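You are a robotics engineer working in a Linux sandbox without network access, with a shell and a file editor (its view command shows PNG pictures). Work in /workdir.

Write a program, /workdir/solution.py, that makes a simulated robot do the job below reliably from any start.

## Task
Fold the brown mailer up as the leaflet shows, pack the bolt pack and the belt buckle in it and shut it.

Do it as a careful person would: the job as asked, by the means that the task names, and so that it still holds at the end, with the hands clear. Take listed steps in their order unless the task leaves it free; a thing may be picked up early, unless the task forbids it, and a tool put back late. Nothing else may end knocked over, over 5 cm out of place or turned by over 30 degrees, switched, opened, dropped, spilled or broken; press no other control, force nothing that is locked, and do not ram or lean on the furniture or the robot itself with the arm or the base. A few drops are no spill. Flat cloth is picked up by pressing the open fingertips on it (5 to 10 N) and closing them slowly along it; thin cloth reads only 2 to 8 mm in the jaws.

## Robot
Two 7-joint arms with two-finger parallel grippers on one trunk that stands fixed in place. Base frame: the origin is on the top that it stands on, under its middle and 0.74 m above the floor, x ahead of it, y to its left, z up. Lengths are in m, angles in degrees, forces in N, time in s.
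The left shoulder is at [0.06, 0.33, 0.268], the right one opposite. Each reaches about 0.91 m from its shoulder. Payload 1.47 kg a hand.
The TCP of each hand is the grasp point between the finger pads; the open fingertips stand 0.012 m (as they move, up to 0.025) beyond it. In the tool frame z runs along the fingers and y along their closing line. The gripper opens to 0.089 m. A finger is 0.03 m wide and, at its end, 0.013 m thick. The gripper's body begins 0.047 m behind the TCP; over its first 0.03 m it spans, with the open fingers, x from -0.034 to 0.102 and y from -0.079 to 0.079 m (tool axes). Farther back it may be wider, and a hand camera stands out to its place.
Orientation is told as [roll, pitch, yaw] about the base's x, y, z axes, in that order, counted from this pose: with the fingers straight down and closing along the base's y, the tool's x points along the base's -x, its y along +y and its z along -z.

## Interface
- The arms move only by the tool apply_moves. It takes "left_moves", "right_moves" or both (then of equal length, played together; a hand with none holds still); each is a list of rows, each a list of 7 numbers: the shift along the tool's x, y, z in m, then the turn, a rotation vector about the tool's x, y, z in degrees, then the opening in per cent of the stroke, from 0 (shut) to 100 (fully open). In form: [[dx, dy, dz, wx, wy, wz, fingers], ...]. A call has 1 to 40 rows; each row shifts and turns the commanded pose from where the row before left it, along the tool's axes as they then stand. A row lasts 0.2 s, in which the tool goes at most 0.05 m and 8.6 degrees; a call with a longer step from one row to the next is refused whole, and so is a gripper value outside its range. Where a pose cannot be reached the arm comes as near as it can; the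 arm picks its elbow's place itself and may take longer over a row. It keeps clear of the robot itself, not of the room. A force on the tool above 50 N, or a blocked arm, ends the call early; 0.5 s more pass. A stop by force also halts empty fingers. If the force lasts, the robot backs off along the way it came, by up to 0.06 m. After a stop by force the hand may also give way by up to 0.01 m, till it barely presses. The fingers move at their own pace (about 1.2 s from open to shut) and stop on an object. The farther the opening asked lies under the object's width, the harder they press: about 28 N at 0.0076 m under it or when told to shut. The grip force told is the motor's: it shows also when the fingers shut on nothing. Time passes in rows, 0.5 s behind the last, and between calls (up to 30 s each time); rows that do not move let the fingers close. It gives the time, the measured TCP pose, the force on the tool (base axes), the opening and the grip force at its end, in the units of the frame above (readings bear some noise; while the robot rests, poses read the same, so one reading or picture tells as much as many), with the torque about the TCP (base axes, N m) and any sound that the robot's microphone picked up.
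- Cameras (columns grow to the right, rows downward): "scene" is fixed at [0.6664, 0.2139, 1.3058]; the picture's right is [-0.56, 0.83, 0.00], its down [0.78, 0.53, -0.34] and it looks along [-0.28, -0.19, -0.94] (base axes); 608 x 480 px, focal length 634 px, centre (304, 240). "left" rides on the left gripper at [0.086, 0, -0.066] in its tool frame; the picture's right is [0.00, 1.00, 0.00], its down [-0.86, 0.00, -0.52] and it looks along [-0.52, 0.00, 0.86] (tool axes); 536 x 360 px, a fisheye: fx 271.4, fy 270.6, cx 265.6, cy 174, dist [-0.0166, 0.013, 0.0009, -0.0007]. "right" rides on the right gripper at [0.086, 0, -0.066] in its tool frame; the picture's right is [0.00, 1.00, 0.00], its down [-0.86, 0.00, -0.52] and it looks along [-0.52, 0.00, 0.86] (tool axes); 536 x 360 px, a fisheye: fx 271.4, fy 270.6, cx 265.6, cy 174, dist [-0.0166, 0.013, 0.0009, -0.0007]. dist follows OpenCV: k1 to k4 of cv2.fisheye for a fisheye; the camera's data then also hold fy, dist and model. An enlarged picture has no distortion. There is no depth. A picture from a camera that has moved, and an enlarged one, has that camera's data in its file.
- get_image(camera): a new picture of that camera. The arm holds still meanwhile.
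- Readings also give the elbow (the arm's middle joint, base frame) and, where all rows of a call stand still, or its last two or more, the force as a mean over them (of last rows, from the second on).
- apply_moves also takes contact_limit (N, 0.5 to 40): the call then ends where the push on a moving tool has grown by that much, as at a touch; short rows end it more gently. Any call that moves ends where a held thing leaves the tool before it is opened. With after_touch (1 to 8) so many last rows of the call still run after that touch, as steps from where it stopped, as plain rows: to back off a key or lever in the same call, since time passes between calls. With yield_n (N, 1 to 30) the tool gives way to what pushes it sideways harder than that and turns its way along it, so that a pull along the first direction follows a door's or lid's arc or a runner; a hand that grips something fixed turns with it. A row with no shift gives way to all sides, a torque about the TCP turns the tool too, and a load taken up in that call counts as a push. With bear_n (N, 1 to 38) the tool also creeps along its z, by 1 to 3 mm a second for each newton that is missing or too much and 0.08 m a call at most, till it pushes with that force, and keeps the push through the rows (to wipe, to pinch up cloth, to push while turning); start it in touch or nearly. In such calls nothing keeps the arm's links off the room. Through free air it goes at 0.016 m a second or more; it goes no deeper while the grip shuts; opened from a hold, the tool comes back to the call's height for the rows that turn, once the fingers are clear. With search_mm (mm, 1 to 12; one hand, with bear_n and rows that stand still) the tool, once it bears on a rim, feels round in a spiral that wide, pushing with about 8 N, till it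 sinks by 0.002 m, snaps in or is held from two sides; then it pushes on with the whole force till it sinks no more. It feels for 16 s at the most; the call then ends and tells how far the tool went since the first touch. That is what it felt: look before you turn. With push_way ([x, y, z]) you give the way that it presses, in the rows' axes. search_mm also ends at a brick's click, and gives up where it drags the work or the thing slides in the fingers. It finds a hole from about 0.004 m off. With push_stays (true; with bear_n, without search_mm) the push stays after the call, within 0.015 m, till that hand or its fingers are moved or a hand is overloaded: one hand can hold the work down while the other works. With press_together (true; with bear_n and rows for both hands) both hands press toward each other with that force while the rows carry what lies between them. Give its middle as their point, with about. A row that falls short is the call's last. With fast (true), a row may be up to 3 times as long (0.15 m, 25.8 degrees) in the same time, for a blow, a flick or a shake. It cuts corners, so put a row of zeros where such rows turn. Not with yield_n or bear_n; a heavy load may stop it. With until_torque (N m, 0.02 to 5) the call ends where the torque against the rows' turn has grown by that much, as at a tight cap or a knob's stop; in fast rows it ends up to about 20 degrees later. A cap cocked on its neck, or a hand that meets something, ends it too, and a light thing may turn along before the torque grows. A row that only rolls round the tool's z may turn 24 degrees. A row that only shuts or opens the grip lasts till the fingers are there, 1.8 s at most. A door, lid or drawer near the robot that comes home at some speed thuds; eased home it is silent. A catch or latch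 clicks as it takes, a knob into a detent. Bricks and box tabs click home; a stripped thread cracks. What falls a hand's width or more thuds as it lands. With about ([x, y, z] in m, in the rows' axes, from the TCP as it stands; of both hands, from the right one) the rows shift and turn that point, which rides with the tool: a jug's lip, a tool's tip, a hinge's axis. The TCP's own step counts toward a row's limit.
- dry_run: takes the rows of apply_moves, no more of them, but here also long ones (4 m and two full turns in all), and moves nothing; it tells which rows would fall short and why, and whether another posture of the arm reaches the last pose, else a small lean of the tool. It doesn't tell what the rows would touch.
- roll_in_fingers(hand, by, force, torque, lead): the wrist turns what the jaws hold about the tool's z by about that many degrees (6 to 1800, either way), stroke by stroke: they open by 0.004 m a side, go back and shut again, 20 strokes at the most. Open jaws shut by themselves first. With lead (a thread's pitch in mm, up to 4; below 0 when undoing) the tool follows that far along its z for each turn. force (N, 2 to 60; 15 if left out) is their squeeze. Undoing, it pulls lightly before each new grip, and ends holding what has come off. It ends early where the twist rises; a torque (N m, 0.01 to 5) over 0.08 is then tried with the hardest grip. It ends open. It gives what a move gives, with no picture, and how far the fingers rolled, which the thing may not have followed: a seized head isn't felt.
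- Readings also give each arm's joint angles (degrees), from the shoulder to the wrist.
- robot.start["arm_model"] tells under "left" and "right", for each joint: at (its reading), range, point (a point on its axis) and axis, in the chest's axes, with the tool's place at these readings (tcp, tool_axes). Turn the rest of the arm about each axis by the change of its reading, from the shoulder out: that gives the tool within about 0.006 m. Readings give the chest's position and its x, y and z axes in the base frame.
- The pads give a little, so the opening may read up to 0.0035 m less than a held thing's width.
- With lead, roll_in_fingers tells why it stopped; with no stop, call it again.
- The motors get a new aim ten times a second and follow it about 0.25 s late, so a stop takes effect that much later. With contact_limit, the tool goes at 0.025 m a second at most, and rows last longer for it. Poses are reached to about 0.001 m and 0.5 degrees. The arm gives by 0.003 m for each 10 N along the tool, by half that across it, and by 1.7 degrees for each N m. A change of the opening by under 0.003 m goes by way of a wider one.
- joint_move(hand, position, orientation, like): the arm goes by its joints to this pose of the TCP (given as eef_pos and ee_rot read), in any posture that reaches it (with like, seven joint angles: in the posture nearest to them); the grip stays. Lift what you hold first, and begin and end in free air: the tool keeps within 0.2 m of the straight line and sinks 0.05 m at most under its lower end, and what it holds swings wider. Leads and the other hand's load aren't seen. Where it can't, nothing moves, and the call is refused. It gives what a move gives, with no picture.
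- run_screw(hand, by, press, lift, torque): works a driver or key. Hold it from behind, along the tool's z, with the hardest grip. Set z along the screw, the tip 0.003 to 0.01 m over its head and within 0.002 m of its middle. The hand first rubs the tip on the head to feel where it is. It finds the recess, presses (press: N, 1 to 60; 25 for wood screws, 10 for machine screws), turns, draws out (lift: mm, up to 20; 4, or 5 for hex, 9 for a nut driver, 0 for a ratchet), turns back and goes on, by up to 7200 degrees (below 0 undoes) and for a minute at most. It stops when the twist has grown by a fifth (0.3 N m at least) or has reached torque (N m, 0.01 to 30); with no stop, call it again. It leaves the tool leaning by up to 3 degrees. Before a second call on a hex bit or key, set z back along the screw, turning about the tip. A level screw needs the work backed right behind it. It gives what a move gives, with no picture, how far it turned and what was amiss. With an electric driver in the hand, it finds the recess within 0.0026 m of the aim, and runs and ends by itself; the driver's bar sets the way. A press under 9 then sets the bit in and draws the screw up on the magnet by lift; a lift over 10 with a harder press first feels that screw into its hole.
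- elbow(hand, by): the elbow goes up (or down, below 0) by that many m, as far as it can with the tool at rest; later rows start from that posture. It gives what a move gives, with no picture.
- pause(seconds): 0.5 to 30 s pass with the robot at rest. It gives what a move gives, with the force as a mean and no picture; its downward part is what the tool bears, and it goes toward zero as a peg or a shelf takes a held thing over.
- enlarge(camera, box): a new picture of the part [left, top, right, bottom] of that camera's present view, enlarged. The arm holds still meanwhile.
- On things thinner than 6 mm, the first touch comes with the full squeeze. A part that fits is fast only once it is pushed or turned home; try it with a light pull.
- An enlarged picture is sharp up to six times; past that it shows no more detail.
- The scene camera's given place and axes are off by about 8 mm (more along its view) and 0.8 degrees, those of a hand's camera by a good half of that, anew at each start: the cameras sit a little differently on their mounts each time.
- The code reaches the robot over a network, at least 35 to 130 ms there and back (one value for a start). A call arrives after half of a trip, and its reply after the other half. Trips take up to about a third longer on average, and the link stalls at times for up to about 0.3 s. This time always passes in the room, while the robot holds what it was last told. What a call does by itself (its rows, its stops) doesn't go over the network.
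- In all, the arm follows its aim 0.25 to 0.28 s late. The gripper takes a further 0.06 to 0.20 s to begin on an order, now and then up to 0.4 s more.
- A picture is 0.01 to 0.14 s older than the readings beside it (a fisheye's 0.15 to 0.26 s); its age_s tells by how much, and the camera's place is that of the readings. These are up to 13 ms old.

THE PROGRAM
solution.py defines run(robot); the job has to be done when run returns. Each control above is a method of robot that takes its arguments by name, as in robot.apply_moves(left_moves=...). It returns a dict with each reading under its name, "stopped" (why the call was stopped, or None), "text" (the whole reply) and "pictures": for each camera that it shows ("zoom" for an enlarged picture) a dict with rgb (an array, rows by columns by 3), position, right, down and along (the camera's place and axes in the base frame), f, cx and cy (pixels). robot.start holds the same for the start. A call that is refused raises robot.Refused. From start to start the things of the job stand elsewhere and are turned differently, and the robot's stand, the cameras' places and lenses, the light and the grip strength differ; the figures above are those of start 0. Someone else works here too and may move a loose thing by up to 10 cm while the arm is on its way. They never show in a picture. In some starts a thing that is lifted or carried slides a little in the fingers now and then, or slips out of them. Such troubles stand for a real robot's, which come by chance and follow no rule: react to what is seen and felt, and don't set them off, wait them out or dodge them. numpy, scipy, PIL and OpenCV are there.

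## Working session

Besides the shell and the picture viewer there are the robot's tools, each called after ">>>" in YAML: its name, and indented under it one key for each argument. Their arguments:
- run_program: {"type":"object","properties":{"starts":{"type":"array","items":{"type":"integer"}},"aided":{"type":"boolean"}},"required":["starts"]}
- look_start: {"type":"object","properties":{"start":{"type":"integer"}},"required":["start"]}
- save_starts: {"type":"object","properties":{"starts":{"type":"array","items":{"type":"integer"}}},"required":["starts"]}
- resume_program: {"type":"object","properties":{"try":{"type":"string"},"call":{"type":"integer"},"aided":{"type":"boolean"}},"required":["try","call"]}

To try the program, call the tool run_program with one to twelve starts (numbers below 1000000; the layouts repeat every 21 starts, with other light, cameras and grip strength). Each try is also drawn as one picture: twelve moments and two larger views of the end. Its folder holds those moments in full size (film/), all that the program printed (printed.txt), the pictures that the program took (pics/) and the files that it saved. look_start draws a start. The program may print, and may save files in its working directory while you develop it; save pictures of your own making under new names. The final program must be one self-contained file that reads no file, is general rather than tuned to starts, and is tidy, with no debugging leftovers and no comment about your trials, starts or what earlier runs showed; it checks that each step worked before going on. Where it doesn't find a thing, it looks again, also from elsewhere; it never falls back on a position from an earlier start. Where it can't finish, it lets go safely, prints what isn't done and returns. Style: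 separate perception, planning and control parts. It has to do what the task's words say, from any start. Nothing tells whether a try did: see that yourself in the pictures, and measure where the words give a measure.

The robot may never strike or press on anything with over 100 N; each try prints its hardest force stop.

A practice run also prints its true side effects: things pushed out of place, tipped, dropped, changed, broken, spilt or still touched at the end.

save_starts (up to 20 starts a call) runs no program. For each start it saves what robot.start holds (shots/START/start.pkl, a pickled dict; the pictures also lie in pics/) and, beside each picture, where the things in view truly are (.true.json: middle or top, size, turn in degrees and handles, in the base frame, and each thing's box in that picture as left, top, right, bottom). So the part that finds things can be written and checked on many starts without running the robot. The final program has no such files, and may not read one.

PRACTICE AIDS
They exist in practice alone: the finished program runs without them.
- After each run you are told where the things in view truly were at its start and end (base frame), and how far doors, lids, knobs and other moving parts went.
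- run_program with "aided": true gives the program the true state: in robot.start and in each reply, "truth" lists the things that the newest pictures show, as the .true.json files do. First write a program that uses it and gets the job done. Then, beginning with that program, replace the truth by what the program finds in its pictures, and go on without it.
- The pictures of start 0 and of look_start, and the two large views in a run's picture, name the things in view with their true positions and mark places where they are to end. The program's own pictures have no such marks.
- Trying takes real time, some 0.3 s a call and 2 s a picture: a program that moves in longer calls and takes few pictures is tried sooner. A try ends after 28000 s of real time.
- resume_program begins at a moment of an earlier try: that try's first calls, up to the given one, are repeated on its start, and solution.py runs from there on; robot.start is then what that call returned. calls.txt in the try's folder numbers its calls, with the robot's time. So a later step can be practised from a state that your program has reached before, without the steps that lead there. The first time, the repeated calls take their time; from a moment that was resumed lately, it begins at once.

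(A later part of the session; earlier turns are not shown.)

```bash
cd /workdir; ls; ls dev | head -100; wc -l src/*.py; cat src/f_job.py
```

```text
__pycache__
dev
pics
runs
shots
solution.py
src
start0
carve.py
dbg.py
e0.py
e1.py
e10.py
e11.py
e12.py
e13.py
e14.py
e15.py
e16.py
e17.py
e18.py
e19.py
e2.py
e20.py
e21.py
e3.py
e4.py
e5.py
e6.py
e7.py
e8.py
e9.py
edge.py
fake.py
flt.py
hook.py
kin.py
last.sh
leftq.pkl
lg.sh
lib.py
map.py
mk.sh
mont.py
off.py
old_strokes.py
pk.py
plan.py
rect.py
res.py
routes
s1.py
s2.py
s3.py
s4.py
s5.py
s6.py
s7.py
s8.py
solution_063.py
src_v1
src_v10
src_v11
src_v2
src_v3
src_v4
src_v5
src_v6
src_v7
src_v8
src_v9
states.json
states.py
sub.py
t1.py
t10.py
t100.py
t101.py
t102.py
t103.py
t104.py
t105.py
t106.py
t107.py
t108.py
t11.py
t12.py
t120.py
t121.py
t13.py
t14.py
t15.py
t16.py
t17.py
t18.py
t19.py
t2.py
t20.py
t21.py
t22.py
t23.py
t24.py
t25.py
t26.py
t27.py
t28.py
t29.py
t3.py
  161 src/a_base.py
  260 src/b_arm.py
  365 src/c_see.py
  354 src/d_strokes.py
  252 src/e_control.py
  463 src/f_job.py
 1855 total


# ====================================================================== the job

class Job:
    """The steps of the job. The left hand holds the mailer and the right hand folds it."""

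    def __init__(self, robot):
        self.arms = Arms(robot, Room())
        self.eyes = Eyes(self.arms)
        self.mailer, self.items = Mailer(), [bolt_pack(), belt_buckle()]
        self.shift, self.bulge = 0., (0, 0)
        self.side = 0          # the side of the mailer that faces the right arm, once it is at a work place
        self.clicks_before = {}    # for each side wall that has been begun
        self.carrier = None    # the arm that has picked an item up
        self.free_half = 1     # the side of the mailer's floor that takes the next item
        self.hold = None       # while the left hand holds the front wall: its pose for an angle of that wall

    @property
    def room(self):
        return self.arms.room

    @property
    def box(self):
        return self.mailer.frame

    def steps(self):
        """Each step: its name, the folds to look at again before another try, the method and its arguments."""
        pack, buckle = self.items
        return [('measuring the table', None, self.measure_table),
                ('looking round', None, self.survey),
                ('folding the front wall', None, self.raise_front_wall),
                ('folding the back wall', ['back', 'lid'], self.raise_back_wall),
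                ('folding the first ears', [], self.fold_ears, 1),
                ('setting the back wall upright', ['back', 'lid'], self.tilt_lid, True),
                ('locking the first side wall', [], self.roll_wall, 1),
                ('laying the lid back', ['lid'], self.tilt_lid, False),
                ('turning the mailer round', None, self.turn_round, 1),
                ('folding the second ears', [], self.fold_ears, -1),
                ('locking the second side wall', [], self.roll_wall, -1),
                ('folding the tuck flap', ['lid', 'tuck'], self.fold_tuck, -1),
                ('folding the first wing', ['lid', ('wing', -1)], self.fold_wing, -1, False),
                ('turning the mailer back', None, self.turn_round, -1),
                ('packing the bolt pack', [], self.pack, pack),
                ('packing the belt buckle', [], self.pack, buckle),
                ('folding the second wing', ['lid', ('wing', 1)], self.fold_wing, 1, True),
                ('shutting the lid', ['lid', 'tuck'], self.shut)]

    # ------------------------------------------------------------------ helpers

    def right(self, stroke, *names, **options):
        for name in names:
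            self.arms.move('right', stroke[name], **options)

    def pinch(self, stroke, what):
        """Goes the stroke's approach and shuts the right hand on a single layer of card."""
        self.right(stroke, 'approach')
        self.arms.grip('right', 0)
        self.arms.feel('right', what, .0015, .006)

    def mind(self):
        """Has the arms keep clear of the mailer as it stands now."""
        placed, finished = self.mailer.placements(), ('outer', -1) in self.mailer.fixed
        self.room.work = [('tray', self.box.axes, self.box.origin, TRAY if finished else OPEN_TRAY)]
        self.room.work += [('lid', *placed[i], self.mailer.slabs[i].bounds) for i in self.mailer.branch('lid')]

    def look(self, *folds):
        """Sees where the mailer is, and how the named folds stand."""
        self.mind()
        azimuth = self.box.yaw + {1: -20, -1: 200}[self.side] if self.side else -45
        self.eyes.find_mailer(self.mailer, azimuth, folds)
        self.mind()

    def check(self, folds):
        """`folds` gives the angle that each fold should have now and the least that will do."""
        for key, (angle, _) in folds.items():
            self.mailer[key] = angle
        self.look(*folds)
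        for key, (_, least) in folds.items():
            if self.mailer[key] < least:
                raise Trouble(f'the {key if isinstance(key, str) else key[0]} panel stands at {self.mailer[key]:.0f} degrees')

    def take_hold(self, side, aside=0., **grip):
        """Has the left hand hold the mailer by its front wall, upright, at the work place for this side or `aside` of it.

        Where the left hand cannot fetch the mailer, the right hand brings it."""
        goal = work_place(self.room, side, self.shift + aside)
        for _ in range(7):
            by = wrap(goal.yaw - self.box.yaw)
            there = np.linalg.norm(goal.origin - self.box.origin) < (.02 if self.hold else .01) and abs(by) < (7 if self.hold else 4)
            if self.hold and self.hold.keywords == grip and there and self.arms.opening('left') > .0015:
                return
            if self.hold:
                self.let_go()
                self.look('front')
                continue
            frames = [self.box] + ([] if there else slide(self.box, goal, by, (0, 0) if self.side else self.bulge))
            frames, angle = [frame.mirrored(side) for frame in frames], min(self.mailer['front'], 86)
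            self.arms.park('right')
            try:
                arm, stroke = 'left', self.arms.prepare('left', carry_stroke(frames, angle, grip), margin=.005 if there else .012)
            except NoWay:
                self.arms.park('left')
                arm, stroke = 'right', self.arms.prepare('right', carry_stroke(frames, angle, grip | dict(u=.035, lean=0)), either_way=True)
            try:
                self.arms.reach(arm, stroke['approach'])
                self.arms.grip(arm, 0)
                self.arms.feel(arm, 'the front wall', .0015, .006)
                self.arms.move(arm, stroke['carry'], step=.02, carrying=True)
                self.mailer.put(frames[-1])
                self.mailer['front'], self.side = 90, side
                if arm == 'left':
                    self.hold = partial(holder, frames[-1], **grip)
                else:
                    self.arms.move(arm, stroke['leave'], step=.02)
                    self.mailer['front'] = angle
            except Trouble as trouble:
                print(trouble)
                self.arms.withdraw(arm)
                self.arms.park(arm)
            self.look('front')
        raise Trouble('the mailer does not come to its work place')

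    def recover(self):
        """After trouble, sets down what a hand carries and takes the hands out of the work; the holding hand stays."""
        carrier, self.carrier = self.carrier, None
        for arm in ('right',) if self.hold else ('right', 'left'):
            hand = self.arms.aim[arm]
            if arm == carrier and self.arms.opening(arm) > .01:
                with suppress(Trouble):
                    self.arms.move(arm, [hand.shifted((.025 - hand.p[2]) * UP)], step=.005, contact_limit=4.)
                self.arms.withdraw(arm)
            elif hand.p[2] < .1 or self.room.depth_in_work(hand.p) > -.04:
                self.arms.withdraw(arm)
        if self.side and not self.hold:
            with suppress(NoWay):
                self.arms.park('left')

    def let_go(self):
        if self.hold:
            hold, self.hold = self.hold, None
            self.arms.move('left', [hold(87)])
            self.arms.grip('left', .056)
            self.mailer['front'] = 90 if self.mailer.fixed else 65
            self.arms.move('left', [self.arms.aim['left'].backed(.08)], step=.02)
            self.arms.park('left')

    # ------------------------------------------------------------------ steps

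    def measure_table(self):
        """Measures the right camera and the table, which tells where the shelf is. Till then the left arm keeps still."""
        pictures = list(islice(self.eyes.pictures('right', (.2, .22, 0), [(-90, 45), (-110, 45), (-70, 40), (-90, 32)], .52), 1))
        pictures += self.eyes.calibrate('right', self.mailer)
        self.arms.room = Room(table_edge(pictures, 0, np.arange(-.4, .36, .004)), table_edge(pictures, 1, np.arange(.12, .3, .002)))

    def survey(self):
        """Measures the left camera and finds the things to be packed."""
        self.arms.park('right')
        self.eyes.calibrate('left', self.mailer)
        for item, y in zip(self.items, (-.28, .3)):
            if not self.eyes.find_item(item, self.box, (.2, y)):
                raise Trouble(f'the {item.name} is not found')
        self.arms.park('left')

    def drag(self):
        goal = pinch_place(self.room, self.box)
        for u in (-.125, .125, 0) if abs(wrap(goal.yaw - self.box.yaw)) > 8 else (0, -.125):
            try:
                stroke = self.arms.prepare('right', drag_stroke(self.room, self.box, goal, u), either_way=True, margin=.012)
                break
            except NoWay:
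                continue
        else:
            raise NoWay('the right arm does not reach the blank')
        self.right(stroke, 'approach', step=.02)
        if self.arms.move('right', [self.arms.aim['right'].shifted(-.012 * UP)], step=.003, contact_limit=2.):
            sink = self.arms.aim['right'].p - stroke['drag'][0].p - .002 * UP
            self.arms.move('right', [hand.shifted(sink) for hand in stroke['drag']], step=.008, swing=4)
            self.mailer.put(stroke_end(self.box, stroke['drag']))
        self.arms.move('right', [self.arms.aim['right'].backed(.1)], step=.02)

    def reach_front_wall(self):
        """Draws the blank forward and round till a finger can get under its front wall. Gives the stroke that folds it."""
        for _ in range(10):
            self.look(*['front'] if self.mailer['front'] else [])
            angle = self.mailer['front']
            if self.box.to_base(on_front_wall(.06, 0, .036))[0] > self.room.front + .02 or angle > 25:
                try:
                    strokes = [front_wall_stroke(self.box, skew - self.box.yaw, angle) for skew in (42, 50, 58)]
                    return self.arms.prepare('right', *strokes, margin=.02)
                except NoWay:
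                    pass
            self.drag()
        raise Trouble('the blank does not follow the fingers')

    def raise_front_wall(self):
        stroke = self.reach_front_wall()
        self.pinch(stroke, 'the front wall')
        self.mailer['front'] = 40
        self.right(stroke, 'fold', 'ease', 'leave')
        self.check({'front': (72, 50)})
        self.shift, self.bulge = way_round(self.room, self.box, self.items)

    def raise_back_wall(self):
        self.take_hold(1, lean=4)
        stroke = self.arms.prepare('right', back_wall_stroke(self.box, *self.lid_angles()))
        self.pinch(stroke, 'the wing')
        self.right(stroke, 'lift')
        self.arms.move('left', [self.hold(85), self.hold(80)])
        self.right(stroke, 'fold')
        self.arms.wait(10)
        self.right(stroke, 'ease', 'leave')
        self.arms.move('left', [self.hold(85), self.hold(90)])
        self.mailer['lid'] = -38
        self.check({'back': (84, 70), 'lid': (-38, -90)})

    def fold_ears(self, side):
        self.take_hold(side)
        box = self.box.mirrored(side)
        for out in (-1, 1):
            stroke = self.arms.prepare('right', ear_stroke(box, out))
            self.right(stroke, 'approach', 'fold')
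            self.arms.wait(10)
            self.right(stroke, 'leave')
        self.check({('front ear', side): (88, 55), ('back ear', side): (88, 55)})

    def tilt_lid(self, upright):
        """A lid that leans back draws the back wall with it, whose ear then stands too high for the first side wall."""
        self.take_hold(1)
        stroke = self.arms.prepare('right', lid_tilt_stroke(self.box, *self.lid_angles(), upright))
        self.pinch(stroke, 'the wing')
        self.right(stroke, 'fold')
        self.arms.wait(.5 if upright else 8)
        self.right(stroke, 'ease', 'leave')
        self.check({'back': (84, 78), 'lid': (0, -20)} if upright else {'lid': (-38, -90)})

    def roll_wall(self, side):
        self.take_hold(side)
        stroke = self.arms.prepare('right', side_wall_stroke(self.box.mirrored(side), side in self.clicks_before))
        clicks = self.clicks_before.setdefault(side, self.arms.clicks)
        self.mailer['outer', side], self.mailer['top', side], self.mailer['inner', side] = 55, 60, 40
        self.right(stroke, 'approach', 'lift')
        for _ in range(3):
            self.right(stroke, 'crease', step=.004)
            self.arms.wait(4)
            self.right(stroke, 'ease', 'roll', step=.006)
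            if self.arms.opening('right') < .039 and self.arms.force('right')[2] < 9:
                break
            self.arms.move('right', stroke['roll'][::-1] + stroke['ease'][-1:], step=.006)
        else:
            raise Trouble('the side wall does not roll in')
        self.right(stroke, 'squeeze', step=.002)
        self.arms.feel('right', 'the rolled side wall', .006, .013)
        self.right(stroke, 'draw', step=.002)
        self.right(stroke, 'release')
        firm_presses = 0
        for shift in (0, 0, .002, -.002):
            press, leave = ([hand.shifted(self.box.axes @ (side * shift, 0, 0)) for hand in stroke[name]] for name in ('press', 'leave'))
            self.arms.move('right', press, step=.004)
            firm_presses += self.arms.force('right')[2] > 15
            self.arms.move('right', leave)
            if firm_presses == 2:
                break
        if self.arms.clicks < clicks + 2:
            raise Trouble('the tabs of the side wall have not clicked')
        self.mailer.fix({(name, side): 90 for name in ('outer', 'top', 'inner', 'front ear', 'back ear')} | {'front': 90, 'back': 85})
        self.look()

    def turn_round(self, side):
        """Turns the mailer by a finished side wall, the lid passing outside, till the other side is at hand."""
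        self.let_go()
        self.look()
        goal = work_place(self.room, -side, self.shift)
        goal = Frame(max(goal.x, .26), goal.y, goal.yaw)
        by = -side * ((side * (self.box.yaw - goal.yaw) + 90) % 360 - 90)
        stroke = self.arms.prepare('right', turn_stroke(self.box.mirrored(side), slide(self.box, goal, by)), either_way=True)
        self.arms.reach('right', stroke['approach'])
        self.arms.grip('right', 0)
        self.arms.feel('right', 'the side wall', .006, .014)
        self.right(stroke, 'carry', step=.02, swing=7, carrying=True)
        self.right(stroke, 'leave')
        self.mailer.put(goal)
        self.side = -side
        self.look()

    def lid_angles(self):
        return self.mailer['back'], self.mailer['back'] + self.mailer['lid']

    def fold_tuck(self, side):
        stroke = self.arms.prepare('right', tuck_stroke(self.box.mirrored(side), *self.lid_angles()))
        self.pinch(stroke, 'the tuck flap')
        self.right(stroke, 'fold')
        self.arms.wait(3)
        self.right(stroke, 'ease', 'leave')
        self.check({'tuck': (62, 40)})

    def fold_wing(self, side, last):
        """Folds a wing of the lid so that it stays. After the last one, the lid is tipped forwards."""
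        self.take_hold(side, **(OVER_ITEMS if last else {}))
        box = self.box.mirrored(side)
        if self.mailer['wing', side] < 25:
            stroke = self.arms.prepare('right', wing_bend_stroke(box, *self.lid_angles()))
            self.pinch(stroke, 'the wing')
            self.right(stroke, 'fold', 'ease', 'leave')
        stroke = self.arms.prepare('right', wing_squeeze_stroke(box, *self.lid_angles(), last))
        self.right(stroke, 'approach', 'sweep', 'squeeze')
        if last:
            self.let_go()
            self.right(stroke, 'lower')
            self.mailer['lid'] = 29
        self.arms.wait(10)
        self.right(stroke, 'leave')
        self.check({'lid': (self.mailer['lid'], -90), ('wing', side): (96, 80)})

    def pack(self, item):
        """Lays the item on the mailer's floor. One that lies awkwardly is first brought into easy reach."""
        others = [other for other in self.items if other is not item]
        for _ in range(7):
            found = self.eyes.find_item(item, self.box, item.frame.origin, self.box.origin)
            if found and well_packed(self.box, item):
                self.free_half = -1 if self.box.from_base(item.frame.origin)[0] > 0 else 1
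                self.make_room(item)
                return
            if found and not cramped(self.box, item, others) and self.fetch(item, others):
                self.look()
            elif not self.make_room(item):
                if not found or item.level:
                    raise Trouble(f'the {item.name} ' + ('lies where it cannot be gripped' if found else 'is not found'))
                self.shove(item, others)
                self.look()
        raise Trouble(f'the {item.name} does not come to lie in the mailer')

    def make_room(self, item):
        """Slides the mailer away from an item that lies beside it, or else back to its work place. Tells whether it had to."""
        aside = step_aside(self.room, self.shift, item)
        if np.linalg.norm(work_place(self.room, 1, self.shift + aside).origin - self.box.origin) < .025:
            return False
        self.take_hold(1, aside, **OVER_ITEMS)
        self.let_go()
        self.look()
        return True

    def fetch(self, item, others):
        """Carries the item to its place in the mailer, or else to a free spot. Tells whether an arm could reach it."""
        place = self.box.to_base((self.free_half * (item.size[1] / 2 + .008), 0, 0))
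        for arm, stroke, pick in self.hover(item, place, free_spots(self.room, self.box, item, others)):
            if not item.level and not confirm_item(item, self.eyes.picture(arm)):
                raise Trouble(f'the {item.name} is no longer where it was')
            if self.arms.gets_through(arm, stroke | pick()):
                self.carry(item, arm, stroke | pick())
                return True
        return False

    def hover(self, item, place, spots):
        """Brings a hand over the item in one way after another, each with a stroke to its place or else to a free spot."""
        arms = sorted(OTHER, key=lambda arm: -abs(SHOULDER[arm][1] - item.frame.y))
        plans = [(arm, 0, way, True) for way in (1, -1) for arm in arms]
        plans += [(arm, lean, way, False) for lean in (0, 20, -20, 35, -35, 50, -50) for arm in arms for way in (1, -1)]
        for arm, lean, way, packed in plans:
            pick, at = pick_stroke(item, lean, way), AT_PACKING if item.level else AT_TABLE
            if not any(self.arms.postures(arm, [whole(pick)], None, at, .006 if packed else .014)):
                continue
            goals = [[Frame(*place[:2], self.box.yaw - 90 * way)]] if packed else \
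                    [[Frame(*spot, item.frame.yaw + spin) for spin in (0, 60, -60, 120, -120)] for spot in spots]
            for group in goals:
                strokes = [pick | rest for goal in group for rest in place_strokes(self.room, self.box, item, lean, way, goal, packed)]
                try:
                    stroke = self.arms.prepare_past(arm, strokes, AT_PACKING if packed else at, .014)
                except NoWay:
                    continue
                yield arm, stroke, partial(pick_stroke, item, lean, way)
                break

    def shove(self, item, others):
        """Pushes an item that cannot be gripped towards a free spot."""
        for strokes, arm in product(shove_strokes(self.room, self.box, item, others), OTHER):
            try:
                stroke = self.arms.prepare_past(arm, strokes, AT_TABLE, .006)
            except NoWay:
                continue
            if self.arms.gets_through(arm, stroke):
                self.arms.move(arm, stroke['down'], step=.004, contact_limit=3.)
                start, short = self.arms.aim[arm].p, self.arms.aim[arm].p - stroke['down'][0].p
                self.arms.move(arm, [hand.shifted(short) for hand in stroke['push']], step=.005, contact_limit=15.)
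                item.values[:2] += .7 * (self.arms.aim[arm].p - start)[:2]
                self.arms.move(arm, [self.arms.aim[arm].shifted(stroke['leave'][0].p - stroke['push'][-1].p)])
                return self.arms.park(arm)
        raise NoWay(f'the {item.name} is out of reach')

    def carry(self, item, arm, stroke):
        """Picks the item up and takes it to the goal. If something is in the way there, it is put back."""
        held = f'the {item.name}', item.size[1] - .007, item.size[1] + .004
        self.arms.reach(arm, stroke['approach'] + stroke['down'], 8.)
        self.arms.grip(arm, 0)
        self.arms.feel(arm, *held)
        self.carrier, start = arm, item.frame
        try:
            self.arms.move(arm, stroke['lift'] + stroke['carry'], step=.02, swing=7, carrying=True)
        finally:
            item.put(stroke_end(start, stroke['down'] + [self.arms.aim[arm]]))
        self.arms.feel(arm, *held)
        self.arms.move(arm, stroke['lower'], step=.004, contact_limit=4.)
        if self.arms.aim[arm].p[2] > stroke['lower'][0].p[2] + .02:
            self.arms.move(arm, stroke['carry'][::-1] + stroke['lift'], step=.02, swing=7)
            self.arms.move(arm, [stroke['down'][0].opened(0.)], step=.004, contact_limit=4.)
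            self.arms.grip(arm, stroke['down'][0].width)
            self.arms.move(arm, stroke['approach'][::-1])
            item.put(start)
        else:
            above = (self.arms.aim[arm].p[2] - stroke['lower'][0].p[2]) * UP
            self.arms.move(arm, [hand.shifted(above) for hand in stroke['settle']], step=.003)
            self.arms.grip(arm, stroke['leave'][0].width)
            self.arms.move(arm, stroke['leave'][1:])
        self.carrier = None
        self.arms.park(arm)

    def shut(self):
        stroke = shut_stroke(self.box)
        _, posture = next(self.arms.postures('right', [whole(stroke)], None, AT_WORK, .004), (0, None))
        stop = self.arms.prepare('left', *backstop_strokes(self.box), clear_of=posture)
        self.arms.move('left', stop['approach'])
        stroke = self.arms.prepare('right', stroke, either_way=True)
        self.right(stroke, 'approach')
        self.right(stroke, 'lead', 'press', step=.004, swing=3)
        self.right(stroke, 'leave')
        propped = self.arms.move('right', stroke['seat'], step=.003, contact_limit=12.)
        self.right(stroke, 'away')
        self.arms.move('left', stop['leave'])
        self.mailer.fix({('wing', 1): 90, ('wing', -1): 90, 'front': 87, 'back': 86})
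        self.mailer['lid'] = 92
        self.mind()
        self.arms.park('left')
        if propped:
            raise Trouble('something keeps the lid from going right down')
        self.check({'lid': (92, 86), 'tuck': (87, 62)})
        self.arms.park('right')


def run(robot):
    job = Job(robot)
    steps = job.steps()
    failures = 0
    while steps and failures < 5:
        name, folds, step, *arguments = steps[0]
        try:
            if failures:
                job.recover()
                if folds is not None:
                    job.look(*folds)
            step(*arguments)
            steps, failures = steps[1:], 0
        except (Trouble, robot.Refused) as trouble:
            print(f'Trouble in {name}: {trouble}')
            failures += 1
    if steps:
        for way_out in (job.recover, job.let_go):
            try:
                way_out()
            except (Trouble, robot.Refused) as trouble:
                print(f'Trouble in letting go: {trouble}')
        print('Not done: ' + ', '.join(name for name, *_ in steps) + '.')
    else:
        print('The mailer is folded, packed and shut.')
```

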